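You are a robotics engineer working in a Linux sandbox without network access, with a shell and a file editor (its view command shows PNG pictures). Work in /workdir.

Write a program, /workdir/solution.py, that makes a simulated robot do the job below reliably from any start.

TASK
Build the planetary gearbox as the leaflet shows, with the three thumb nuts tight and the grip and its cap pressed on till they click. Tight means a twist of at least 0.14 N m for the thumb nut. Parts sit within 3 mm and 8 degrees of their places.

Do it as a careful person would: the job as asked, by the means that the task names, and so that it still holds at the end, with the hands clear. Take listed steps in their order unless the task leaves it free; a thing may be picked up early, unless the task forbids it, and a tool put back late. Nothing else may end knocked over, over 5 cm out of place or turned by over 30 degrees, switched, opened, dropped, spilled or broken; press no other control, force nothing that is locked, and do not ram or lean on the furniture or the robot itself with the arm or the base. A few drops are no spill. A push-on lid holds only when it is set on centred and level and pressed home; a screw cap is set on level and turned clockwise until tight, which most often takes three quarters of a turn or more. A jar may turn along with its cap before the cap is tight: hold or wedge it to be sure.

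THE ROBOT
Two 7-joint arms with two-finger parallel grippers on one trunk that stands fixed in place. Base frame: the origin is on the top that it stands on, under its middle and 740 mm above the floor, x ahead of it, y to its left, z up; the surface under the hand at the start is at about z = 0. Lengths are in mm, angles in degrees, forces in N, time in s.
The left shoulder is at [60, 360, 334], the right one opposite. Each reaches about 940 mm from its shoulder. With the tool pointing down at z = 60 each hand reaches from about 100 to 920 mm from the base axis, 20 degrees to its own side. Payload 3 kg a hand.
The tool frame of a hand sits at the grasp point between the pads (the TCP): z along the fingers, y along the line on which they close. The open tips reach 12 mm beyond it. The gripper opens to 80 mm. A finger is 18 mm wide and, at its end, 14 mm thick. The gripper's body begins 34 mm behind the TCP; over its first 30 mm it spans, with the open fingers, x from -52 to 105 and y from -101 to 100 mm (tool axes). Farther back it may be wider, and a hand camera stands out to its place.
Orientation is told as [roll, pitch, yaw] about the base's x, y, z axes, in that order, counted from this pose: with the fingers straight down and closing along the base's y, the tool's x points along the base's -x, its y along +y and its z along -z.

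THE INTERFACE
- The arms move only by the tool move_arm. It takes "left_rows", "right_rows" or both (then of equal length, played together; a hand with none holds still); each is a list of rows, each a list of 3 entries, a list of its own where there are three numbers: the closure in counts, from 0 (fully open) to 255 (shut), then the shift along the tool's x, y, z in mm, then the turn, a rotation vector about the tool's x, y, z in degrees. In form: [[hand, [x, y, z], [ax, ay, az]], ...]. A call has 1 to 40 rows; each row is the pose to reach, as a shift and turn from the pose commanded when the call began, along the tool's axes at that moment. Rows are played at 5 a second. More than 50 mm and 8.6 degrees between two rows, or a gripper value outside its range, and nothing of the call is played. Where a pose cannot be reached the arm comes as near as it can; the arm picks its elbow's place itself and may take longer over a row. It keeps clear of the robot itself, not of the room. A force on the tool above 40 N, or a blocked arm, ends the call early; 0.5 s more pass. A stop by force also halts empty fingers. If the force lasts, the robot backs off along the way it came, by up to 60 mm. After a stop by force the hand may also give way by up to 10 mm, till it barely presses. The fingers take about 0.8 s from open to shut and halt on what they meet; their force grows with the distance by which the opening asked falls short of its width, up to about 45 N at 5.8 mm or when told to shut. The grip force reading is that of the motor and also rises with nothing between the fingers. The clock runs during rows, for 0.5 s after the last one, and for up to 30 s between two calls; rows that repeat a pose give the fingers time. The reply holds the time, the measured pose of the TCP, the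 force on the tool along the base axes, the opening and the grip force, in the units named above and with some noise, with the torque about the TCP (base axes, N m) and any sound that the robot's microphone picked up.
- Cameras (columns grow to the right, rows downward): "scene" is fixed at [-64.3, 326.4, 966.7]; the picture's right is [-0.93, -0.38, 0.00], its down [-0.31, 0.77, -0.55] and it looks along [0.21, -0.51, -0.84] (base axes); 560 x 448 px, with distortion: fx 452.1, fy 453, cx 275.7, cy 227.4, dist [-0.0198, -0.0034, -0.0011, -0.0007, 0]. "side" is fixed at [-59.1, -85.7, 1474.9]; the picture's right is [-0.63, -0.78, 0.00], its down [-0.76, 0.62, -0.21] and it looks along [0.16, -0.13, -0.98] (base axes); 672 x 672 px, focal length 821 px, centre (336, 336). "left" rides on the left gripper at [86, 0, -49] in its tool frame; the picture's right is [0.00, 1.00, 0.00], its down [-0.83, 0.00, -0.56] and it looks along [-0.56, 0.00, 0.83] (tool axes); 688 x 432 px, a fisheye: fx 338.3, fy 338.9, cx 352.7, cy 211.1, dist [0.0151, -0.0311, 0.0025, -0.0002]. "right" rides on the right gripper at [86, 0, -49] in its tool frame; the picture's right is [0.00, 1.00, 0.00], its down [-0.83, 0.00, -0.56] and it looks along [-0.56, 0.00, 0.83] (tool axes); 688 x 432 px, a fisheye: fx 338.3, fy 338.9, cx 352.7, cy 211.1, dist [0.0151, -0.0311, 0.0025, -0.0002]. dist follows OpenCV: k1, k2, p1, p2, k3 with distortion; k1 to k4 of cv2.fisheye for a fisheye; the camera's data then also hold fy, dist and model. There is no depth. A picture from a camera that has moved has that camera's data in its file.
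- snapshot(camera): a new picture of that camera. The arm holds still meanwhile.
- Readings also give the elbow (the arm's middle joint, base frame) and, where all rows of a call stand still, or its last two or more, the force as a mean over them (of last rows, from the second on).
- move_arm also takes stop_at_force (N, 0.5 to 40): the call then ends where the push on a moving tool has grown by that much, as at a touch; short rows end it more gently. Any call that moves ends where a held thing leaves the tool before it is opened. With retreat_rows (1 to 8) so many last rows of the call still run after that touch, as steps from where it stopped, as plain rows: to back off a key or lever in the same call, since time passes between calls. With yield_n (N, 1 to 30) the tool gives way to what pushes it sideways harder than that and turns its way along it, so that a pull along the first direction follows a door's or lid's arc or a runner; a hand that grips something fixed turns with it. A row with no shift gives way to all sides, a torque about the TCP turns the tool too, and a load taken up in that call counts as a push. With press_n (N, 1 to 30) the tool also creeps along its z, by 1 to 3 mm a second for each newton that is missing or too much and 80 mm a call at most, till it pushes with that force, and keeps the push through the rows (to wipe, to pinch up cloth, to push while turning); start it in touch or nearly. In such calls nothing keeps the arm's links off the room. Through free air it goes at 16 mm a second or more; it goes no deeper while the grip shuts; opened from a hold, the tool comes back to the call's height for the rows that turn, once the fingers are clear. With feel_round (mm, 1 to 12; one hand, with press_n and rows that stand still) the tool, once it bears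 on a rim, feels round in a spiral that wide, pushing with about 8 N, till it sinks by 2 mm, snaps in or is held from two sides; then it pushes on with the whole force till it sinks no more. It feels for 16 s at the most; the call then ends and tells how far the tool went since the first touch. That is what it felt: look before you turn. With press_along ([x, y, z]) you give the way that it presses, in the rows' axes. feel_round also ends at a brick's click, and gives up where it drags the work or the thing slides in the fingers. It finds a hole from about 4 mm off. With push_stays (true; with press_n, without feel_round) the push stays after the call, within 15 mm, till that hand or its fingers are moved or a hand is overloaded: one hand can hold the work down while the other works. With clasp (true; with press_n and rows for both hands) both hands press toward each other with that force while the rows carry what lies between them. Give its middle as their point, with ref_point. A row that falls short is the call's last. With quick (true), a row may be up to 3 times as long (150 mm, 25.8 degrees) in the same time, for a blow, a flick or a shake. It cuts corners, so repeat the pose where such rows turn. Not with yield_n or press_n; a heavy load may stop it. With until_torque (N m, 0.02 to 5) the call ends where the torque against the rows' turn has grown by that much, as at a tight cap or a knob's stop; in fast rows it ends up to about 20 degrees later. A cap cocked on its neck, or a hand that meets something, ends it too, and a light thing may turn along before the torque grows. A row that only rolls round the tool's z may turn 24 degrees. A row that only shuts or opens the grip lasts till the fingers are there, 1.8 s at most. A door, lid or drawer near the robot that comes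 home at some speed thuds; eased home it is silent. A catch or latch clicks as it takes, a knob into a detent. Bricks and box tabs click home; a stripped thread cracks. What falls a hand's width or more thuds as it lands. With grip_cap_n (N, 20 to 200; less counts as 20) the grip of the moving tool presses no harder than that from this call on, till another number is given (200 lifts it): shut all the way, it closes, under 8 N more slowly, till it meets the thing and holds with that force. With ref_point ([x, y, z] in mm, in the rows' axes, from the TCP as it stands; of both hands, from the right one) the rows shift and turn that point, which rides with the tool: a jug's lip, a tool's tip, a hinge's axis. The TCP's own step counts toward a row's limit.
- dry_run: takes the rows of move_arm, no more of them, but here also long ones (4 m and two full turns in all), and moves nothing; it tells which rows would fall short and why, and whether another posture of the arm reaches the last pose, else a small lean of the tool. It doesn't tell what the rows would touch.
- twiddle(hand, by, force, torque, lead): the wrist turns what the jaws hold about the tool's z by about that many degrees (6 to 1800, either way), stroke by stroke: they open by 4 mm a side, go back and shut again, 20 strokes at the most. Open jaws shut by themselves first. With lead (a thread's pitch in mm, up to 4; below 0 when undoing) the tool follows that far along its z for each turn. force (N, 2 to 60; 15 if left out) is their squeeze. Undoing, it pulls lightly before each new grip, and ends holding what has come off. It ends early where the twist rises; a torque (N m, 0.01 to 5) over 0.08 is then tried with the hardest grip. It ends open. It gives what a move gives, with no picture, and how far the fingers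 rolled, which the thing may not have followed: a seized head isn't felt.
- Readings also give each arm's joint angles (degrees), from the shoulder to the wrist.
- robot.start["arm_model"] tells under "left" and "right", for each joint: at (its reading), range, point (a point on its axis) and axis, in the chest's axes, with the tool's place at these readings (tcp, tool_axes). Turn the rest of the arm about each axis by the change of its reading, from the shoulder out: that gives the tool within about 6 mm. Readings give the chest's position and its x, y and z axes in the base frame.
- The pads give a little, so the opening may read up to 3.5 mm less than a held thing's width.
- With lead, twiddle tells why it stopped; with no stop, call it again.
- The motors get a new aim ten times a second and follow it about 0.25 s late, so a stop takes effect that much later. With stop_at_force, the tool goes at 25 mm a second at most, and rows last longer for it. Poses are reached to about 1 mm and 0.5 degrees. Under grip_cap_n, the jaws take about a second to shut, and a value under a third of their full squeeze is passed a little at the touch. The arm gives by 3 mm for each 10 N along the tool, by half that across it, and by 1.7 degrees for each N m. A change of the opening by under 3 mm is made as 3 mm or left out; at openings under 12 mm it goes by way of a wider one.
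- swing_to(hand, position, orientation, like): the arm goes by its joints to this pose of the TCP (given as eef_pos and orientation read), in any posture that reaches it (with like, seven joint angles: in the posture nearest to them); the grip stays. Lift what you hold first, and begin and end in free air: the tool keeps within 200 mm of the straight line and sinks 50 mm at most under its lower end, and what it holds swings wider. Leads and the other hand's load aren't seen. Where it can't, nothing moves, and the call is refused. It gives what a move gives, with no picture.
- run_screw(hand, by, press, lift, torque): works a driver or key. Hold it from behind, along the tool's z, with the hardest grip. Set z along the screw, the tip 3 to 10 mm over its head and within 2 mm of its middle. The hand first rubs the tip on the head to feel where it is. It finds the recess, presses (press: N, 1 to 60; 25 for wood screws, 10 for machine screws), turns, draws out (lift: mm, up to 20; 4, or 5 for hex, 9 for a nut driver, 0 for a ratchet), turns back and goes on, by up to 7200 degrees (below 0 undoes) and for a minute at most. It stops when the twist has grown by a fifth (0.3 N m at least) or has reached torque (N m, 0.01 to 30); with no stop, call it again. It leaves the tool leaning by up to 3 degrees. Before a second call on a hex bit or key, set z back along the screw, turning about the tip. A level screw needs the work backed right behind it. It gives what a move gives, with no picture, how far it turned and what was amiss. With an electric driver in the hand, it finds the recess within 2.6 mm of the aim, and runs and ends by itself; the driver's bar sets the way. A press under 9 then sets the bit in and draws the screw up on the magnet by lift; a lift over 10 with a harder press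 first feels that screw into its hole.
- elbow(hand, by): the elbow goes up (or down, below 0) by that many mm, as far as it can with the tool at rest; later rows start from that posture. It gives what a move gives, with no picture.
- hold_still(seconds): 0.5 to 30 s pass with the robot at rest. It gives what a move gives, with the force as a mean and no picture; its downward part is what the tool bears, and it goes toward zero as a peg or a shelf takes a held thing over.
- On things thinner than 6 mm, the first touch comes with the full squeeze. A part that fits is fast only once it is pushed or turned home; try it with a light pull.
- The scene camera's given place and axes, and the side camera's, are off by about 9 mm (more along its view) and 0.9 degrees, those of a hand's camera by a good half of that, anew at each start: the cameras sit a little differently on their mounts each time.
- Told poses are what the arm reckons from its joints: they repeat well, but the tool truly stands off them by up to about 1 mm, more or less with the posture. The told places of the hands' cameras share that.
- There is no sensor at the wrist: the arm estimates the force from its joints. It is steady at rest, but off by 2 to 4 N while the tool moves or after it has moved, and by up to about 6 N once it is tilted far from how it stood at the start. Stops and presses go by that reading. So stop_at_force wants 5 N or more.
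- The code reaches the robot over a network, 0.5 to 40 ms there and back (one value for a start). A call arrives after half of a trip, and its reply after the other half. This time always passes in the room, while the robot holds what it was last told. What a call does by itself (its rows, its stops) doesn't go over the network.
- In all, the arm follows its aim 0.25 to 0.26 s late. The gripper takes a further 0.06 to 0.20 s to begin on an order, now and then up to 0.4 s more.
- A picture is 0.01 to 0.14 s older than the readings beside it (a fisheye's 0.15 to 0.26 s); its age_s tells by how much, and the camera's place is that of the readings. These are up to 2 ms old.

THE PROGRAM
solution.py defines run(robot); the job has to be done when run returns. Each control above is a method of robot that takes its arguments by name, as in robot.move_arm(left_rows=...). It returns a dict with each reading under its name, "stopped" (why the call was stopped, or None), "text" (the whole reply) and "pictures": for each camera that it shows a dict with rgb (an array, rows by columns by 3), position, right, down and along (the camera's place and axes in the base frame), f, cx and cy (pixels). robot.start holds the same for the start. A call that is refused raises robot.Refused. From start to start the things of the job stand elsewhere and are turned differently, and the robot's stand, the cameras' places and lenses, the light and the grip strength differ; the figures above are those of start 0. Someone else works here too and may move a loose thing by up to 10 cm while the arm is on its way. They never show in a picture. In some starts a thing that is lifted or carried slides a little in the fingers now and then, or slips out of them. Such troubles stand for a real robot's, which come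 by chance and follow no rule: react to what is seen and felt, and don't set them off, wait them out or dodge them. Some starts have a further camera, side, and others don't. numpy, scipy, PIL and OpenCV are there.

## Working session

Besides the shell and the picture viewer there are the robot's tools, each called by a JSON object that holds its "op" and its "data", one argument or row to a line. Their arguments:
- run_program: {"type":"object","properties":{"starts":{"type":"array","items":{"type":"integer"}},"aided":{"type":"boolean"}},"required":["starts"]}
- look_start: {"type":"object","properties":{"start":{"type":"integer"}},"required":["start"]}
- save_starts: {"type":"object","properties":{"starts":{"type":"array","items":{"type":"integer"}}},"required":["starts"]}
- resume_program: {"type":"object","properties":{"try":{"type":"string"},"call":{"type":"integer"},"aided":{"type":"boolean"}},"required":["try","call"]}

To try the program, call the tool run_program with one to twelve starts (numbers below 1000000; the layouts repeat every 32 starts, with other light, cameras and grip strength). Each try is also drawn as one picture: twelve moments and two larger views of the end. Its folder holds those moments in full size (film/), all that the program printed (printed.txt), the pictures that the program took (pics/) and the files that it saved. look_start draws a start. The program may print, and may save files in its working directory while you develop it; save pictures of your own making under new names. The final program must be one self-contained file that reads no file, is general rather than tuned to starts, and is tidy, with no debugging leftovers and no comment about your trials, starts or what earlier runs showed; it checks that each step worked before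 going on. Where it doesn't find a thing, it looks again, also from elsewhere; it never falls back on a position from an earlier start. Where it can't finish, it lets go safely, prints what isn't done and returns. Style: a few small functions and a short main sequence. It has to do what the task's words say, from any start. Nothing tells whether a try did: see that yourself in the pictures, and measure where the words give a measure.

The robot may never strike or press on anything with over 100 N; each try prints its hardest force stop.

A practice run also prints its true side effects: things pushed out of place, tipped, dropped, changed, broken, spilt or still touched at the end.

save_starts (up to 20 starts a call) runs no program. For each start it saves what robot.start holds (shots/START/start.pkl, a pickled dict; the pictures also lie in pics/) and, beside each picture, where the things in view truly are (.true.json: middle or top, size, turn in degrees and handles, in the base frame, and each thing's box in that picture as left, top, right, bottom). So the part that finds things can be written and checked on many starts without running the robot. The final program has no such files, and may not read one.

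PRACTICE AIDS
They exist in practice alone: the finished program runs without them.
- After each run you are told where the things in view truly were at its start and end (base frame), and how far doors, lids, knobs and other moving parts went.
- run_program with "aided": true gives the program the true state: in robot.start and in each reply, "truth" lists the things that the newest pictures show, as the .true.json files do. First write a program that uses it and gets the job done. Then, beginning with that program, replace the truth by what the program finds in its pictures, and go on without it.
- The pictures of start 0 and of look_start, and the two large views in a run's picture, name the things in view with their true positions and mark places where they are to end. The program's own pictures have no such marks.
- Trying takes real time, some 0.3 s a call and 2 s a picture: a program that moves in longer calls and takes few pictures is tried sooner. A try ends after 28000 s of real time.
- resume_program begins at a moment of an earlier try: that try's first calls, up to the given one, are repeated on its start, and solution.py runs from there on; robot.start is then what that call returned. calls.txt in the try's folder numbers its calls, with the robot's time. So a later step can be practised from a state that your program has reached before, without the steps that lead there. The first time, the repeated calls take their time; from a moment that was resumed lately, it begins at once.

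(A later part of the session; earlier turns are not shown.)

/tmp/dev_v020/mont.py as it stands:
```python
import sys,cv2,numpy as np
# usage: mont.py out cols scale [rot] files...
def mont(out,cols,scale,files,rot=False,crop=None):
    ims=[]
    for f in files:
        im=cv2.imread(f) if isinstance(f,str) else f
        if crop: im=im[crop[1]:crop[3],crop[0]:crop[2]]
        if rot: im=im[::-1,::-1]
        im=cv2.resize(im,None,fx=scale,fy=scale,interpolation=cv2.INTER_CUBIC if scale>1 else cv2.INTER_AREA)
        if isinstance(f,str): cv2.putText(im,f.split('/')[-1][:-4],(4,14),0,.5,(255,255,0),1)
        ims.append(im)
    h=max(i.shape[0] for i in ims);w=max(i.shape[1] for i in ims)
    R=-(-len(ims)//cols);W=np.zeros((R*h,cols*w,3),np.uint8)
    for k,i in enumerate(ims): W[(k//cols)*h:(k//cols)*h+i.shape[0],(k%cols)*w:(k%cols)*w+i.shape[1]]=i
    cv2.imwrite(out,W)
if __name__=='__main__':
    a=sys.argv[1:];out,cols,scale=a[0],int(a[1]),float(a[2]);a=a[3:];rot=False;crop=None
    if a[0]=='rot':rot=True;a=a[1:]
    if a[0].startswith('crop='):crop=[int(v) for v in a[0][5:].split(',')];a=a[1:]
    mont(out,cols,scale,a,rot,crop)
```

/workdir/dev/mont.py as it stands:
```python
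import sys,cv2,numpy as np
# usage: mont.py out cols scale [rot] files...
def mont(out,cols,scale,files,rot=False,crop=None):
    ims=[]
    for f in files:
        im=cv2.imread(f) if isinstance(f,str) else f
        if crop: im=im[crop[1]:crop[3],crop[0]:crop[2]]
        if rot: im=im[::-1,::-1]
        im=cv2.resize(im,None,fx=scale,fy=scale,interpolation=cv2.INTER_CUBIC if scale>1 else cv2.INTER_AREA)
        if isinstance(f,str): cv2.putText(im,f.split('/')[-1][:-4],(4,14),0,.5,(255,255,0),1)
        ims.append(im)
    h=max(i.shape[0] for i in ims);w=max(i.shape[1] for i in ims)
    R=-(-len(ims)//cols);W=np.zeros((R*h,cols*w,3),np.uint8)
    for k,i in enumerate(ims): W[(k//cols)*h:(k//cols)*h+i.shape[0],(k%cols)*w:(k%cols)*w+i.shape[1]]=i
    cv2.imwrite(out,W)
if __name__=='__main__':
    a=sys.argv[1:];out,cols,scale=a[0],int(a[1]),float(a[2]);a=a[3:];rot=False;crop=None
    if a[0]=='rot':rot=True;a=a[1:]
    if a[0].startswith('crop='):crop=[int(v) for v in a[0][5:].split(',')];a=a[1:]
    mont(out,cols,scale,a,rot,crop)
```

{"op": "run_program", "data": {
  "starts": [310,311,312,313,314,315,316,317,318,319,320,321]
}}

```text
start 310: the program ran to its end; ended at 1207 s after 667 calls; force stops 0; side effects: none; picture: runs/036_start310/film.png
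truly, at the start (base frame, mm): skate bearing middle [353.0, -288.0, 19.0], turned -109.0 degrees; skate bearing middle [341.0, -322.0, 19.0], turned -109.0 degrees; skate bearing middle [330.0, -356.0, 19.0], turned -109.0 degrees; skate bearing middle [318.0, -390.0, 19.0], turned -109.0 degrees; sun gear middle [445.0, -267.0, 23.0], turned 77.0 degrees; planet gear middle [372.0, -480.0, 12.0], turned -166.0 degrees; planet gear middle [202.0, -138.0, 12.0], turned 168.0 degrees; planet gear middle [504.0, -374.0, 12.0], turned -57.0 degrees; ring gear middle [305.0, 127.0, 8.0], turned -87.0 degrees; three-armed bridge middle [464.0, 85.0, 13.0], turned 104.0 degrees; thumb nut middle [122.0, 62.0, 7.0], turned -22.0 degrees; thumb nut middle [323.0, 328.0, 7.0], turned 49.0 degrees; thumb nut middle [505.0, 182.0, 7.0], turned -98.0 degrees; hand grip middle [239.0, -482.0, 18.0], turned -52.0 degrees; centre cap middle [456.0, -52.0, 8.0], turned 139.0 degrees; bearing holder middle [335.0, -339.0, 10.0], turned -109.0 degrees
truly, at the end (base frame, mm): skate bearing middle [340.0, -100.0, 18.0], turned -94.0 degrees; skate bearing middle [382.0, -100.0, 18.0], turned -78.0 degrees; skate bearing middle [319.0, -63.0, 18.0], turned -106.0 degrees; skate bearing middle [319.0, -136.0, 18.0], turned -99.0 degrees; sun gear middle [340.0, -100.0, 36.0], turned 61.0 degrees; planet gear middle [319.0, -136.0, 26.0], turned -120.0 degrees; planet gear middle [382.0, -100.0, 26.0], turned -120.0 degrees; planet gear middle [319.0, -63.0, 26.0], turned 62.0 degrees; ring gear middle [339.0, -100.0, 20.0], turned -100.0 degrees; three-armed bridge middle [335.0, -109.0, 34.0], turned 150.0 degrees; thumb nut middle [319.0, -136.0, 54.0], turned -122.0 degrees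; thumb nut middle [319.0, -64.0, 54.0], turned 49.0 degrees; thumb nut middle [382.0, -100.0, 54.0], turned -81.0 degrees; hand grip middle [340.0, -100.0, 65.0], turned -35.0 degrees; centre cap middle [340.0, -100.0, 83.0], turned 169.0 degrees
Trying again, since the planet gear is not between the fingers.
The gearbox is built.

start 311: the program ran to its end; ended at 1137 s after 638 calls; force stops 0; side effects: none; picture: runs/036_start311/film.png
truly, at the start (base frame, mm): skate bearing middle [232.0, -149.0, 19.0], turned -87.0 degrees; skate bearing middle [234.0, -185.0, 19.0], turned -87.0 degrees; skate bearing middle [236.0, -221.0, 19.0], turned -87.0 degrees; skate bearing middle [238.0, -257.0, 19.0], turned -87.0 degrees; sun gear middle [334.0, -269.0, 23.0], turned 57.0 degrees; planet gear middle [425.0, -338.0, 12.0], turned -56.0 degrees; planet gear middle [145.0, -151.0, 12.0], turned -130.0 degrees; planet gear middle [459.0, -170.0, 12.0], turned 49.0 degrees; ring gear middle [166.0, 101.0, 8.0], turned 71.0 degrees; three-armed bridge middle [371.0, 364.0, 13.0], turned 26.0 degrees; thumb nut middle [474.0, 123.0, 7.0], turned -44.0 degrees; thumb nut middle [389.0, 258.0, 7.0], turned -110.0 degrees; thumb nut middle [315.0, 234.0, 7.0], turned 90.0 degrees; hand grip middle [363.0, -128.0, 18.0], turned -161.0 degrees; centre cap middle [293.0, -188.0, 8.0], turned -140.0 degrees; printed pot middle [660.0, -420.0, 35.0], turned -90.0 degrees
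truly, at the end (base frame, mm): skate bearing middle [340.0, 0.0, 18.0], turned -72.0 degrees; skate bearing middle [382.0, 0.0, 18.0], turned -58.0 degrees; skate bearing middle [319.0, 36.0, 18.0], turned -56.0 degrees; skate bearing middle [319.0, -36.0, 18.0], turned -57.0 degrees; sun gear middle [340.0, 0.0, 36.0], turned 60.0 degrees; planet gear middle [319.0, -36.0, 26.0], turned -90.0 degrees; planet gear middle [382.0, 0.0, 26.0], turned -59.0 degrees; planet gear middle [320.0, 36.0, 26.0], turned 60.0 degrees; ring gear middle [340.0, 1.0, 20.0], turned -180.0 degrees; three-armed bridge middle [335.0, 9.0, 34.0], turned 30.0 degrees; thumb nut middle [382.0, 0.0, 54.0], turned -73.0 degrees; thumb nut middle [319.0, 36.0, 54.0], turned -134.0 degrees; thumb nut middle [319.0, -36.0, 54.0], turned 75.0 degrees; hand grip middle [340.0, 0.0, 65.0], turned -150.0 degrees; centre cap middle [340.0, 0.0, 83.0], turned -125.0 degrees
Trying again, since stopped in row 6 (left hand): the held thing left the tool; the commanded pose is now the measured one.
The gearbox is built.

start 312: the program ran to its end; ended at 1162 s after 648 calls; force stops 0; side effects: none; picture: runs/036_start312/film.png
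truly, at the start (base frame, mm): skate bearing middle [117.0, -157.0, 19.0], turned -58.0 degrees; skate bearing middle [137.0, -187.0, 19.0], turned -58.0 degrees; skate bearing middle [156.0, -218.0, 19.0], turned -58.0 degrees; skate bearing middle [175.0, -248.0, 19.0], turned -58.0 degrees; sun gear middle [159.0, -73.0, 23.0], turned -105.0 degrees; planet gear middle [483.0, -11.0, 12.0], turned -175.0 degrees; planet gear middle [344.0, -121.0, 12.0], turned -105.0 degrees; planet gear middle [538.0, -378.0, 12.0], turned 95.0 degrees; ring gear middle [240.0, 240.0, 8.0], turned 121.0 degrees; three-armed bridge middle [436.0, 103.0, 13.0], turned 86.0 degrees; thumb nut middle [551.0, 326.0, 7.0], turned 24.0 degrees; thumb nut middle [397.0, 354.0, 7.0], turned 131.0 degrees; thumb nut middle [431.0, 205.0, 7.0], turned 162.0 degrees; hand grip middle [479.0, -280.0, 18.0], turned 41.0 degrees; centre cap middle [343.0, -220.0, 8.0], turned 98.0 degrees; gearbox leaflet middle [631.0, 7.0, 133.0], turned -87.0 degrees
truly, at the end (base frame, mm): skate bearing middle [340.0, 0.0, 18.0], turned -28.0 degrees; skate bearing middle [382.0, 0.0, 18.0], turned -11.0 degrees; skate bearing middle [319.0, -36.0, 18.0], turned -34.0 degrees; skate bearing middle [319.0, 36.0, 18.0], turned -11.0 degrees; sun gear middle [340.0, 0.0, 36.0], turned -90.0 degrees; planet gear middle [319.0, 36.0, 26.0], turned 150.0 degrees; planet gear middle [382.0, 0.0, 26.0], turned -60.0 degrees; planet gear middle [319.0, -37.0, 26.0], turned 149.0 degrees; ring gear middle [340.0, 0.0, 20.0], turned 100.0 degrees; three-armed bridge middle [335.0, 9.0, 34.0], turned 30.0 degrees; thumb nut middle [319.0, -36.0, 54.0], turned -22.0 degrees; thumb nut middle [319.0, 36.0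, 54.0], turned 129.0 degrees; thumb nut middle [382.0, 0.0, 54.0], turned 155.0 degrees; hand grip middle [340.0, 0.0, 65.0], turned 30.0 degrees; centre cap middle [340.0, 0.0, 83.0], turned 113.0 degrees
The gearbox is built.

start 313: the program ran to its end; ended at 1167 s after 637 calls; force stops 0; side effects: none; picture: runs/036_start313/film.png
truly, at the start (base frame, mm): skate bearing middle [252.0, -200.0, 19.0], turned -59.0 degrees; skate bearing middle [270.0, -231.0, 19.0], turned -59.0 degrees; skate bearing middle [288.0, -262.0, 19.0], turned -59.0 degrees; skate bearing middle [307.0, -293.0, 19.0], turned -59.0 degrees; sun gear middle [479.0, -188.0, 23.0], turned -7.0 degrees; planet gear middle [463.0, -55.0, 12.0], turned -109.0 degrees; planet gear middle [186.0, 24.0, 12.0], turned 169.0 degrees; planet gear middle [176.0, -52.0, 12.0], turned -150.0 degrees; ring gear middle [233.0, 179.0, 8.0], turned 126.0 degrees; three-armed bridge middle [467.0, 81.0, 13.0], turned 7.0 degrees; thumb nut middle [501.0, 182.0, 7.0], turned 8.0 degrees; thumb nut middle [212.0, 324.0, 7.0], turned -30.0 degrees; thumb nut middle [431.0, 350.0, 7.0], turned -109.0 degrees; hand grip middle [404.0, -163.0, 18.0], turned -118.0 degrees; centre cap middle [360.0, -368.0, 8.0], turned 92.0 degrees; gearbox leaflet middle [634.0, 0.0, 133.0], turned -90.0 degrees
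truly, at the end (base frame, mm): skate bearing middle [340.0, 0.0, 18.0], turned -45.0 degrees; skate bearing middle [382.0, 0.0, 18.0], turned -40.0 degrees; skate bearing middle [319.0, 36.0, 18.0], turned -32.0 degrees; skate bearing middle [319.0, -36.0, 18.0], turned -47.0 degrees; sun gear middle [340.0, 0.0, 36.0], turned -30.0 degrees; planet gear middle [382.0, -1.0, 26.0], turned -91.0 degrees; planet gear middle [319.0, -36.0, 26.0], turned 120.0 degrees; planet gear middle [319.0, 36.0, 26.0], turned -119.0 degrees; ring gear middle [340.0, 0.0, 20.0], turned 100.0 degrees; three-armed bridge middle [335.0, 9.0, 34.0], turned 30.0 degrees; thumb nut middle [382.0, 0.0, 54.0], turned 39.0 degrees; thumb nut middle [319.0, -36.0, 54.0], turned -30.0 degrees; thumb nut middle [319.0, 36.0, 54.0], turned -149.0 degrees; hand grip middle [340.0, 0.0, 65.0], turned -60.0 degrees; centre cap middle [340.0, 0.0, 83.0], turned 107.0 degrees
The gearbox is built.

start 314: the program ran to its end; ended at 1479 s after 902 calls; force stops 0; side effects: none; picture: runs/036_start314/film.png
truly, at the start (base frame, mm): skate bearing middle [311.0, -147.0, 19.0], turned -104.0 degrees; skate bearing middle [302.0, -182.0, 19.0], turned -104.0 degrees; skate bearing middle [293.0, -217.0, 19.0], turned -104.0 degrees; skate bearing middle [285.0, -252.0, 19.0], turned -104.0 degrees; sun gear middle [386.0, -104.0, 23.0], turned 143.0 degrees; planet gear middle [472.0, 96.0, 12.0], turned -151.0 degrees; planet gear middle [191.0, -247.0, 12.0], turned 170.0 degrees; planet gear middle [86.0, -13.0, 12.0], turned -5.0 degrees; ring gear middle [311.0, 228.0, 8.0], turned 89.0 degrees; three-armed bridge middle [465.0, 292.0, 13.0], turned -10.0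 degrees; thumb nut middle [386.0, 101.0, 7.0], turned 41.0 degrees; thumb nut middle [331.0, 435.0, 7.0], turned 67.0 degrees; thumb nut middle [105.0, 156.0, 7.0], turned 57.0 degrees; hand grip middle [70.0, -81.0, 18.0], turned -92.0 degrees; centre cap middle [460.0, -189.0, 8.0], turned -22.0 degrees; gearbox leaflet middle [621.0, 16.0, 133.0], turned -90.0 degrees
truly, at the end (base frame, mm): skate bearing middle [340.0, 0.0, 18.0], turned -94.0 degrees; skate bearing middle [382.0, 0.0, 18.0], turned -79.0 degrees; skate bearing middle [319.0, 36.0, 18.0], turned -90.0 degrees; skate bearing middle [319.0, -36.0, 18.0], turned -101.0 degrees; sun gear middle [340.0, 0.0, 36.0], turned 150.0 degrees; planet gear middle [382.0, 0.0, 26.0], turned -149.0 degrees; planet gear middle [319.0, 36.0, 26.0], turned -150.0 degrees; planet gear middle [319.0, -36.0, 26.0], turned -1.0 degrees; ring gear middle [340.0, 0.0, 20.0], turned 150.0 degrees; three-armed bridge middle [351.0, 0.0, 34.0], turned -90.0 degrees; thumb nut middle [319.0, -36.0, 54.0], turned 64.0 degrees; thumb nut middle [319.0, 36.0, 54.0], turned 145.0 degrees; thumb nut middle [382.0, 0.0, 54.0], turned 14.0 degrees; hand grip middle [340.0, 0.0, 65.0], turned 90.0 degrees; centre cap middle [340.0, 0.0, 83.0], turned -22.0 degrees
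Trying again, since stopped in row 5 (left hand): the held thing left the tool; the commanded pose is now the measured one.
Trying again, since the fingers met something beside the thumb nut.
Trying again, since stopped in row 4 (right hand): the held thing left the tool; the commanded pose is now the measured one.
Trying again, since the thumb nut is not between the fingers.
Trying again, since the fingers met something beside the thumb nut.
Trying again, since the fingers met something beside the thumb nut.
The gearbox is built.

start 315: the program ran to its end; ended at 1144 s after 607 calls; force stops 0; side effects: none; picture: runs/036_start315/film.png
truly, at the start (base frame, mm): skate bearing middle [279.0, -121.0, 19.0], turned -98.0 degrees; skate bearing middle [275.0, -156.0, 19.0], turned -98.0 degrees; skate bearing middle [270.0, -192.0, 19.0], turned -98.0 degrees; skate bearing middle [265.0, -228.0, 19.0], turned -98.0 degrees; sun gear middle [183.0, 169.0, 23.0], turned 63.0 degrees; planet gear middle [399.0, 101.0, 12.0], turned 129.0 degrees; planet gear middle [53.0, -153.0, 12.0], turned -130.0 degrees; planet gear middle [372.0, -238.0, 12.0], turned 18.0 degrees; ring gear middle [236.0, 371.0, 8.0], turned 175.0 degrees; three-armed bridge middle [408.0, 237.0, 13.0], turned 122.0 degrees; thumb nut middle [154.0, 41.0, 7.0], turned -75.0 degrees; thumb nut middle [379.0, 346.0, 7.0], turned 49.0 degrees; thumb nut middle [437.0, 380.0, 7.0], turned -150.0 degrees; hand grip middle [450.0, -142.0, 18.0], turned -84.0 degrees; centre cap middle [134.0, -155.0, 8.0], turned 112.0 degrees; printed pot middle [610.0, -370.0, 35.0], turned -90.0 degrees
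truly, at the end (base frame, mm): skate bearing middle [290.0, 50.0, 18.0], turned -97.0 degrees; skate bearing middle [332.0, 50.0, 18.0], turned -67.0 degrees; skate bearing middle [269.0, 86.0, 18.0], turned -80.0 degrees; skate bearing middle [269.0, 14.0, 18.0], turned -97.0 degrees; sun gear middle [290.0, 50.0, 36.0], turned 60.0 degrees; planet gear middle [332.0, 50.0, 26.0], turned 89.0 degrees; planet gear middle [269.0, 14.0, 26.0], turned -150.0 degrees; planet gear middle [269.0, 87.0, 26.0], turned 121.0 degrees; ring gear middle [290.0, 49.0, 20.0], turned 150.0 degrees; three-armed bridge middle [285.0, 41.0, 34.0], turned 150.0 degrees; thumb nut middle [332.0, 50.0, 54.0], turned -104.0 degrees; thumb nut middle [269.0, 86.0, 54.0], turned 51.0 degrees; thumb nut middle [269.0, 14.0, 54.0], turned 135.0 degrees; hand grip middle [290.0, 50.0, 65.0], turned -61.0 degrees; centre cap middle [290.0, 50.0, 83.0], turned 142.0 degrees
The gearbox is built.

start 316: the program ran to its end; ended at 1385 s after 1000 calls; force stops 0; side effects: none; picture: runs/036_start316/film.png
truly, at the start (base frame, mm): skate bearing middle [342.0, -125.0, 19.0], turned -115.0 degrees; skate bearing middle [327.0, -158.0, 19.0], turned -115.0 degrees; skate bearing middle [312.0, -190.0, 19.0], turned -115.0 degrees; skate bearing middle [297.0, -223.0, 19.0], turned -115.0 degrees; sun gear middle [469.0, -131.0, 23.0], turned -131.0 degrees; planet gear middle [223.0, -184.0, 12.0], turned 4.0 degrees; planet gear middle [99.0, -77.0, 12.0], turned -116.0 degrees; planet gear middle [304.0, -395.0, 12.0], turned -80.0 degrees; ring gear middle [189.0, 181.0, 8.0], turned 58.0 degrees; three-armed bridge middle [386.0, 147.0, 13.0], turned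 -108.0 degrees; thumb nut middle [335.0, 384.0, 7.0], turned -123.0 degrees; thumb nut middle [375.0, 325.0, 7.0], turned -137.0 degrees; thumb nut middle [441.0, -10.0, 7.0], turned 36.0 degrees; hand grip middle [209.0, -85.0, 18.0], turned 31.0 degrees; centre cap middle [436.0, -279.0, 8.0], turned 68.0 degrees; gearbox leaflet middle [627.0, 26.0, 133.0], turned -87.0 degrees
truly, at the end (base frame, mm): skate bearing middle [340.0, 0.0, 18.0], turned -100.0 degrees; skate bearing middle [382.0, 0.0, 18.0], turned -85.0 degrees; skate bearing middle [319.0, 36.0, 18.0], turned -99.0 degrees; skate bearing middle [319.0, -36.0, 18.0], turned -123.0 degrees; sun gear middle [340.0, 0.0, 36.0], turned -150.0 degrees; planet gear middle [382.0, 0.0, 26.0], turned 59.0 degrees; planet gear middle [319.0, -37.0, 26.0], turned -30.0 degrees; planet gear middle [319.0, 36.0, 26.0], turned -58.0 degrees; ring gear middle [340.0, -1.0, 20.0], turned 20.0 degrees; three-armed bridge middle [350.0, 0.0, 34.0], turned -90.0 degrees; thumb nut middle [319.0, 36.0, 54.0], turned -122.0 degrees; thumb nut middle [382.0, 0.0, 54.0], turned -152.0 degrees; thumb nut middle [441.0, -10.0, 7.0], turned 36.0 degrees; hand grip middle [205.0, -179.0, 18.0], turned 32.0 degrees; centre cap middle [436.0, -279.0, 8.0], turned 68.0 degrees
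Trying again, since the thumb nut is not between the fingers.
Trying again, since the thumb nut is not between the fingers.
Trying again, since the thumb nut is not between the fingers.
Trying again, since the thumb nut is not between the fingers.
Trying again, since the thumb nut is not between the fingers.
Trying again, since the thumb nut is not between the fingers.
Trying again, since the thumb nut is not between the fingers.
Trying again, since the thumb nut is not between the fingers.
Trying again, since the thumb nut is not between the fingers.
Trying again, since the thumb nut is not between the fingers.
Trying again, since the thumb nut is not between the fingers.
Trying again, since the thumb nut is not between the fingers.
Trying again, since the thumb nut is not between the fingers.
Trying again, since the thumb nut is not between the fingers.
Trying again, since the thumb nut is not between the fingers.
Trying again, since the thumb nut is not between the fingers.
Stopped, since the thumb nut could not be brought to its place. Not done: thumb nut, grip, cap

start 317: the program ran to its end; ended at 1215 s after 683 calls; force stops 0; side effects: none; picture: runs/036_start317/film.png
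truly, at the start (base frame, mm): skate bearing middle [300.0, -113.0, 19.0], turned -85.0 degrees; skate bearing middle [303.0, -149.0, 19.0], turned -85.0 degrees; skate bearing middle [306.0, -185.0, 19.0], turned -85.0 degrees; skate bearing middle [309.0, -221.0, 19.0], turned -85.0 degrees; sun gear middle [187.0, -33.0, 23.0], turned 5.0 degrees; planet gear middle [433.0, -256.0, 12.0], turned 162.0 degrees; planet gear middle [98.0, -227.0, 12.0], turned -48.0 degrees; planet gear middle [94.0, -51.0, 12.0], turned -50.0 degrees; ring gear middle [261.0, 281.0, 8.0], turned 174.0 degrees; three-armed bridge middle [444.0, 154.0, 13.0], turned 125.0 degrees; thumb nut middle [221.0, 71.0, 7.0], turned -52.0 degrees; thumb nut middle [364.0, 484.0, 7.0], turned 49.0 degrees; thumb nut middle [336.0, 119.0, 7.0], turned 17.0 degrees; hand grip middle [347.0, -345.0, 18.0], turned 144.0 degrees; centre cap middle [408.0, -110.0, 8.0], turned 22.0 degrees; gearbox leaflet middle [631.0, 17.0, 133.0], turned -89.0 degrees
truly, at the end (base frame, mm): skate bearing middle [340.0, 0.0, 18.0], turned -86.0 degrees; skate bearing middle [382.0, 0.0, 18.0], turned -57.0 degrees; skate bearing middle [319.0, 37.0, 18.0], turned -71.0 degrees; skate bearing middle [319.0, -37.0, 18.0], turned -87.0 degrees; sun gear middle [340.0, 0.0, 36.0], turned 28.0 degrees; planet gear middle [382.0, 0.0, 26.0], turned -150.0 degrees; planet gear middle [319.0, -37.0, 26.0], turned -30.0 degrees; planet gear middle [319.0, 37.0, 26.0], turned -89.0 degrees; ring gear middle [340.0, 0.0, 20.0], turned 150.0 degrees; three-armed bridge middle [335.0, -10.0, 34.0], turned 150.0 degrees; thumb nut middle [319.0, 36.0, 54.0], turned -33.0 degrees; thumb nut middle [319.0, -36.0,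 54.0], turned -27.0 degrees; thumb nut middle [382.0, 0.0, 54.0], turned 33.0 degrees; hand grip middle [340.0, 0.0, 65.0], turned 150.0 degrees; centre cap middle [340.0, 0.0, 83.0], turned 50.0 degrees
Trying again, since the planet gear has left the fingers.
The gearbox is built.

start 318: the program ran to its end; ended at 1275 s after 695 calls; force stops 1, the hardest at 40 N; side effects: none; picture: runs/036_start318/film.png
truly, at the start (base frame, mm): skate bearing middle [190.0, -138.0, 19.0], turned -78.0 degrees; skate bearing middle [197.0, -173.0, 19.0], turned -78.0 degrees; skate bearing middle [205.0, -208.0, 19.0], turned -78.0 degrees; skate bearing middle [212.0, -243.0, 19.0], turned -78.0 degrees; sun gear middle [230.0, -322.0, 23.0], turned 27.0 degrees; planet gear middle [400.0, -253.0, 12.0], turned -76.0 degrees; planet gear middle [432.0, -405.0, 12.0], turned -64.0 degrees; planet gear middle [296.0, -559.0, 12.0], turned -11.0 degrees; ring gear middle [315.0, 133.0, 8.0], turned -173.0 degrees; three-armed bridge middle [479.0, 162.0, 13.0], turned 18.0 degrees; thumb nut middle [251.0, 289.0, 7.0], turned 165.0 degrees; thumb nut middle [277.0, 15.0, 7.0], turned 151.0 degrees; thumb nut middle [131.0, 238.0, 7.0], turned -74.0 degrees; hand grip middle [433.0, -330.0, 18.0], turned -13.0 degrees; centre cap middle [330.0, -375.0, 8.0], turned 95.0 degrees; gearbox leaflet middle [646.0, -123.0, 133.0], turned -90.0 degrees
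truly, at the end (base frame, mm): skate bearing middle [340.0, -100.0, 18.0], turned -62.0 degrees; skate bearing middle [382.0, -100.0, 18.0], turned -52.0 degrees; skate bearing middle [319.0, -63.0, 18.0], turned -49.0 degrees; skate bearing middle [319.0, -136.0, 18.0], turned -56.0 degrees; sun gear middle [340.0, -100.0, 36.0], turned 149.0 degrees; planet gear middle [382.0, -100.0, 26.0], turned -30.0 degrees; planet gear middle [319.0, -64.0, 26.0], turned 62.0 degrees; planet gear middle [319.0, -136.0, 26.0], turned -90.0 degrees; ring gear middle [340.0, -101.0, 20.0], turned -180.0 degrees; three-armed bridge middle [335.0, -91.0, 34.0], turned 30.0 degrees; thumb nut middle [319.0, -64.0, 54.0], turned 106.0 degrees; thumb nut middle [382.0, -100.0, 54.0], turned 122.0 degrees; thumb nut middle [319.0, -136.0, 54.0], turned -44.0 degrees; hand grip middle [340.0, -100.0, 65.0], turned 60.0 degrees; centre cap middle [340.0, -100.0, 83.0], turned 110.0 degrees
The gearbox is built.

start 319: the program ran to its end; ended at 1402 s after 801 calls; force stops 0; side effects: none; picture: runs/036_start319/film.png
truly, at the start (base frame, mm): skate bearing middle [219.0, -217.0, 19.0], turned -92.0 degrees; skate bearing middle [218.0, -253.0, 19.0], turned -92.0 degrees; skate bearing middle [217.0, -289.0, 19.0], turned -92.0 degrees; skate bearing middle [215.0, -325.0, 19.0], turned -92.0 degrees; sun gear middle [314.0, -159.0, 23.0], turned -161.0 degrees; planet gear middle [117.0, -107.0, 12.0], turned -107.0 degrees; planet gear middle [300.0, -254.0, 12.0], turned 117.0 degrees; planet gear middle [275.0, -436.0, 12.0], turned -38.0 degrees; ring gear middle [252.0, 179.0, 8.0], turned 71.0 degrees; three-armed bridge middle [311.0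, 439.0, 13.0], turned -7.0 degrees; thumb nut middle [276.0, 313.0, 7.0], turned 51.0 degrees; thumb nut middle [119.0, 239.0, 7.0], turned 123.0 degrees; thumb nut middle [453.0, 235.0, 7.0], turned -100.0 degrees; hand grip middle [433.0, -39.0, 18.0], turned 89.0 degrees; centre cap middle [18.0, -256.0, 8.0], turned 120.0 degrees; printed pot middle [610.0, -470.0, 35.0], turned -90.0 degrees
truly, at the end (base frame, mm): skate bearing middle [290.0, -50.0, 18.0], turned -61.0 degrees; skate bearing middle [332.0, -50.0, 18.0], turned -14.0 degrees; skate bearing middle [269.0, -14.0, 18.0], turned -35.0 degrees; skate bearing middle [269.0, -87.0, 18.0], turned -13.0 degrees; sun gear middle [290.0, -50.0, 36.0], turned -150.0 degrees; planet gear middle [333.0, -50.0, 26.0], turned -31.0 degrees; planet gear middle [269.0, -14.0, 26.0], turned 120.0 degrees; planet gear middle [270.0, -87.0, 26.0], turned -90.0 degrees; ring gear middle [291.0, -50.0, 20.0], turned 40.0 degrees; three-armed bridge middle [285.0, -41.0, 34.0], turned 30.0 degrees; thumb nut middle [332.0, -50.0, 54.0], turned -3.0 degrees; thumb nut middle [269.0, -86.0, 54.0], turned 138.0 degrees; thumb nut middle [269.0, -14.0, 54.0], turned -28.0 degrees; hand grip middle [290.0, -50.0, 65.0], turned 90.0 degrees; centre cap middle [290.0, -50.0, 83.0], turned 63.0 degrees
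The gearbox is built.

start 320: the program ran to its end; ended at 1469 s after 849 calls; force stops 0; side effects: none; picture: runs/036_start320/film.png
truly, at the start (base frame, mm): skate bearing middle [340.0, -405.0, 19.0], turned -126.0 degrees; skate bearing middle [319.0, -434.0, 19.0], turned -126.0 degrees; skate bearing middle [298.0, -463.0, 19.0], turned -126.0 degrees; skate bearing middle [277.0, -493.0, 19.0], turned -126.0 degrees; sun gear middle [433.0, -442.0, 23.0], turned -86.0 degrees; planet gear middle [158.0, -186.0, 12.0], turned -99.0 degrees; planet gear middle [128.0, -560.0, 12.0], turned 65.0 degrees; planet gear middle [468.0, -115.0, 12.0], turned -98.0 degrees; ring gear middle [284.0, -42.0, 8.0], turned -90.0 degrees; three-armed bridge middle [464.0, 55.0, 13.0], turned 149.0 degrees; thumb nut middle [211.0, 238.0, 7.0], turned -95.0 degrees; thumb nut middle [104.0, -109.0, 7.0], turned 113.0 degrees; thumb nut middle [141.0, 5.0, 7.0], turned 150.0 degrees; hand grip middle [445.0, -580.0, 18.0], turned -3.0 degrees; centre cap middle [484.0, -221.0, 8.0], turned -61.0 degrees; gearbox leaflet middle [641.0, -93.0, 133.0], turned -91.0 degrees
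truly, at the end (base frame, mm): skate bearing middle [340.0, -200.0, 18.0], turned -97.0 degrees; skate bearing middle [382.0, -200.0, 18.0], turned 69.0 degrees; skate bearing middle [319.0, -164.0, 18.0], turned -108.0 degrees; skate bearing middle [319.0, -237.0, 18.0], turned -98.0 degrees; sun gear middle [340.0, -200.0, 36.0], turned 0.0 degrees; planet gear middle [319.0, -164.0, 26.0], turned -90.0 degrees; planet gear middle [319.0, -237.0, 26.0], turned 119.0 degrees; planet gear middle [382.0, -200.0, 26.0], turned -120.0 degrees; ring gear middle [340.0, -200.0, 20.0], turned -100.0 degrees; three-armed bridge middle [335.0, -209.0, 34.0], turned 150.0 degrees; thumb nut middle [319.0, -236.0, 54.0], turned 180.0 degrees; thumb nut middle [382.0, -200.0, 54.0], turned 158.0 degrees; thumb nut middle [319.0, -164.0, 54.0], turned -150.0 degrees; hand grip middle [340.0, -200.0, 65.0], turned 90.0 degrees; centre cap middle [340.0, -200.0, 83.0], turned -76.0 degrees
The gearbox is built.

start 321: the program ran to its end; ended at 1125 s after 628 calls; force stops 0; side effects: none; picture: runs/036_start321/film.png
truly, at the start (base frame, mm): skate bearing middle [185.0, -51.0, 19.0], turned -125.0 degrees; skate bearing middle [164.0, -81.0, 19.0], turned -125.0 degrees; skate bearing middle [144.0, -110.0, 19.0], turned -125.0 degrees; skate bearing middle [124.0, -140.0, 19.0], turned -125.0 degrees; sun gear middle [336.0, -268.0, 23.0], turned 82.0 degrees; planet gear middle [464.0, 4.0, 12.0], turned -47.0 degrees; planet gear middle [347.0, -384.0, 12.0], turned -139.0 degrees; planet gear middle [470.0, -350.0, 12.0], turned 174.0 degrees; ring gear middle [323.0, 229.0, 8.0], turned 49.0 degrees; three-armed bridge middle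 [135.0, 93.0, 13.0], turned -9.0 degrees; thumb nut middle [485.0, 130.0, 7.0], turned -146.0 degrees; thumb nut middle [473.0, 356.0, 7.0], turned -136.0 degrees; thumb nut middle [409.0, 394.0, 7.0], turned 26.0 degrees; hand grip middle [468.0, -102.0, 18.0], turned -134.0 degrees; centre cap middle [220.0, -281.0, 8.0], turned -9.0 degrees; gearbox leaflet middle [628.0, 30.0, 133.0], turned -93.0 degrees
truly, at the end (base frame, mm): skate bearing middle [340.0, 0.0, 18.0], turned -95.0 degrees; skate bearing middle [382.0, 0.0, 18.0], turned -81.0 degrees; skate bearing middle [319.0, 37.0, 18.0], turned -96.0 degrees; skate bearing middle [319.0, -36.0, 18.0], turned -111.0 degrees; sun gear middle [340.0, 0.0, 36.0], turned 90.0 degrees; planet gear middle [382.0, 0.0, 26.0], turned -31.0 degrees; planet gear middle [319.0, 36.0, 26.0], turned -119.0 degrees; planet gear middle [319.0, -36.0, 26.0], turned -150.0 degrees; ring gear middle [340.0, -1.0, 20.0], turned 30.0 degrees; three-armed bridge middle [351.0, 0.0, 34.0], turned -90.0 degrees; thumb nut middle [382.0, 0.0, 54.0], turned -130.0 degrees; thumb nut middle [319.0, 36.0, 54.0], turned -162.0 degrees; thumb nut middle [319.0, -36.0, 54.0], turned -19.0 degrees; hand grip middle [340.0, 0.0, 65.0], turned -150.0 degrees; centre cap middle [340.0, 0.0, 83.0], turned 50.0 degrees
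Trying again, since stopped in row 4 (left hand): the held thing left the tool; the commanded pose is now the measured one.
The gearbox is built.
```

```bash
cd /workdir/dev; cat pm.py; grep -n snapshot ../runs/036_start316/calls.txt | sed -n '85,115p' | cut -c1-100; sed -n 520,560p ../runs/036_start316/calls.txt | cut -c1-200
```

```text
"""pm.py RUN_start out cols scale n0 n1 : montage of the pictures whose snapshot call numbers lie in n0..n1 (no log needed)"""
import sys,glob,cv2,json,numpy as np
from mont import mont
run,out,cols,scale,n0,n1=sys.argv[1],sys.argv[2],int(sys.argv[3]),float(sys.argv[4]),int(sys.argv[5]),int(sys.argv[6])
F=sorted([f for f in glob.glob(f'/workdir/runs/{run}/pics/*.png') if not f.split('/')[-1].startswith('000_')],key=lambda f:int(f.split('/')[-1].split('_')[0]))
N=[int(l.split()[0]) for l in open(f'/workdir/runs/{run}/calls.txt') if 'snapshot' in l]
ims=[]
for n,f in zip(N[::-1],F[::-1]):
    if n0<=n<=n1:
        im=cv2.imread(f)[::-1,::-1]
        if len(sys.argv)>7: im=im[40:330,190:490]
        im=cv2.resize(im,None,fx=scale,fy=scale,interpolation=cv2.INTER_AREA);cv2.putText(im,f"{n} {f.split('/')[-1][:-4]}",(2,12),0,.42,(255,255,0));ims.insert(0,im)
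mont(out,cols,1,ims)
457:457 646.6 s snapshot
460:460 649.3 s snapshot
466:466 656.1 s snapshot
475:475 664.6 s snapshot
487:487 834.3 s snapshot
493:493 840.5 s snapshot
498:498 845.7 s snapshot
503:503 851.2 s snapshot
507:507 854.2 s snapshot
512:512 859.1 s snapshot
518:518 866.5 s snapshot
523:523 871.5 s snapshot
528:528 876.4 s snapshot
533:533 881.7 s snapshot
537:537 884.8 s snapshot
542:542 889.7 s snapshot
548:548 897.2 s snapshot
553:553 903.1 s snapshot
558:558 907.8 s snapshot
563:563 912.8 s snapshot
568:568 917.9 s snapshot
572:572 921.0 s snapshot
577:577 925.8 s snapshot
583:583 933.3 s snapshot
588:588 938.3 s snapshot
593:593 943.3 s snapshot
598:598 948.4 s snapshot
602:602 951.8 s snapshot
607:607 956.6 s snapshot
613:613 964.0 s snapshot
618:618 970.0 s snapshot
520 870.5 s swing_to
521 870.5 s dry_run
522 871.5 s hold_still
523 871.5 s snapshot
524 872.3 s dry_run
525 873.9 s move_arm
526 875.4 s move_arm
527 876.4 s hold_still
528 876.4 s snapshot
529 878.0 s move_arm
530 880.6 s swing_to
531 880.6 s dry_run
532 881.7 s hold_still
533 881.7 s snapshot
534 883.7 s swing_to
535 883.7 s dry_run
536 884.8 s hold_still
537 884.8 s snapshot
538 886.9 s swing_to
539 888.6 s swing_to
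540 888.7 s dry_run
541 889.7 s hold_still
542 889.7 s snapshot
543 892.1 s swing_to
544 894.1 s swing_to
545 896.2 s swing_to
546 896.2 s dry_run
547 897.2 s hold_still
548 897.2 s snapshot
549 900.0 s move_arm
550 902.1 s swing_to
551 902.1 s dry_run
552 903.1 s hold_still
553 903.1 s snapshot
554 905.5 s move_arm
555 906.7 s swing_to
556 906.7 s dry_run
557 907.8 s hold_still
558 907.8 s snapshot
559 908.7 s dry_run
560 910.2 s move_arm
```

```bash
cd /workdir/dev; python3 pm.py 036_start316 /tmp/a.png 3 0.75 495 570
```

```text
(no output)
```

View /tmp/a.png

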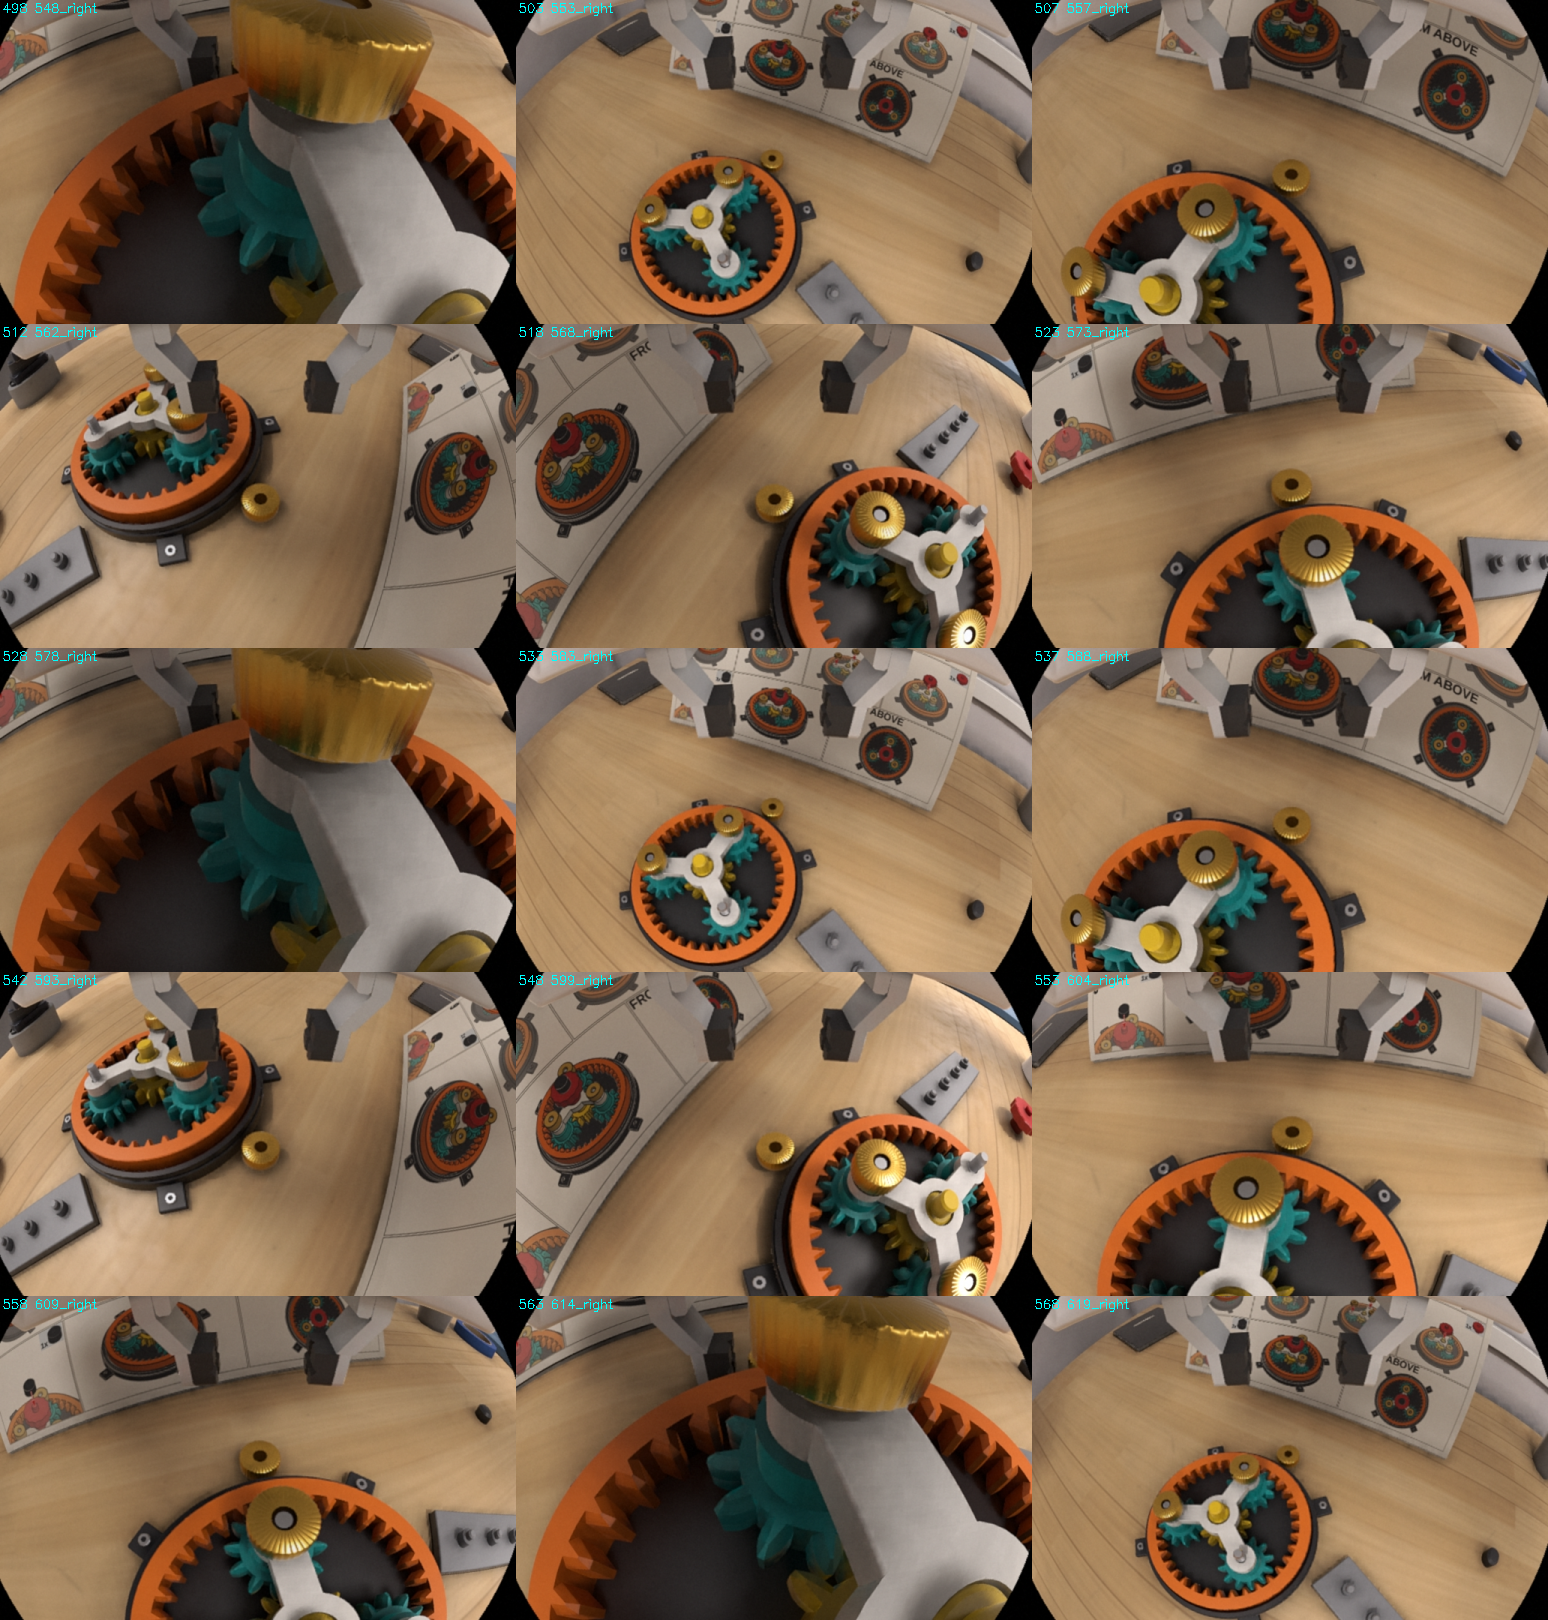

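```bash
cd /workdir/dev; grep -n "twiddle" ../runs/036_start314/calls.txt | head -20; awk '{print $1}' ../runs/036_start314/calls.txt | tail -1; cat ../runs/036_start314/printed.txt | cut -c1-120; python3 pm.py 036_start314 /tmp/a.png 6 0.38 520 800
```

```text
624:624 730.8 s twiddle
626:626 795.6 s twiddle
628:628 830.7 s twiddle
672:672 959.7 s twiddle
674:674 1024.6 s twiddle
676:676 1047.7 s twiddle
817:817 1279.3 s twiddle
819:819 1343.6 s twiddle
821:821 1381.2 s twiddle
898
Trying again, since stopped in row 5 (left hand): the held thing left the tool; the commanded pose is now the measured o
Trying again, since the fingers met something beside the thumb nut.
Trying again, since stopped in row 4 (right hand): the held thing left the tool; the commanded pose is now the measured 
Trying again, since the thumb nut is not between the fingers.
Trying again, since the fingers met something beside the thumb nut.
Trying again, since the fingers met something beside the thumb nut.
The gearbox is built.
```

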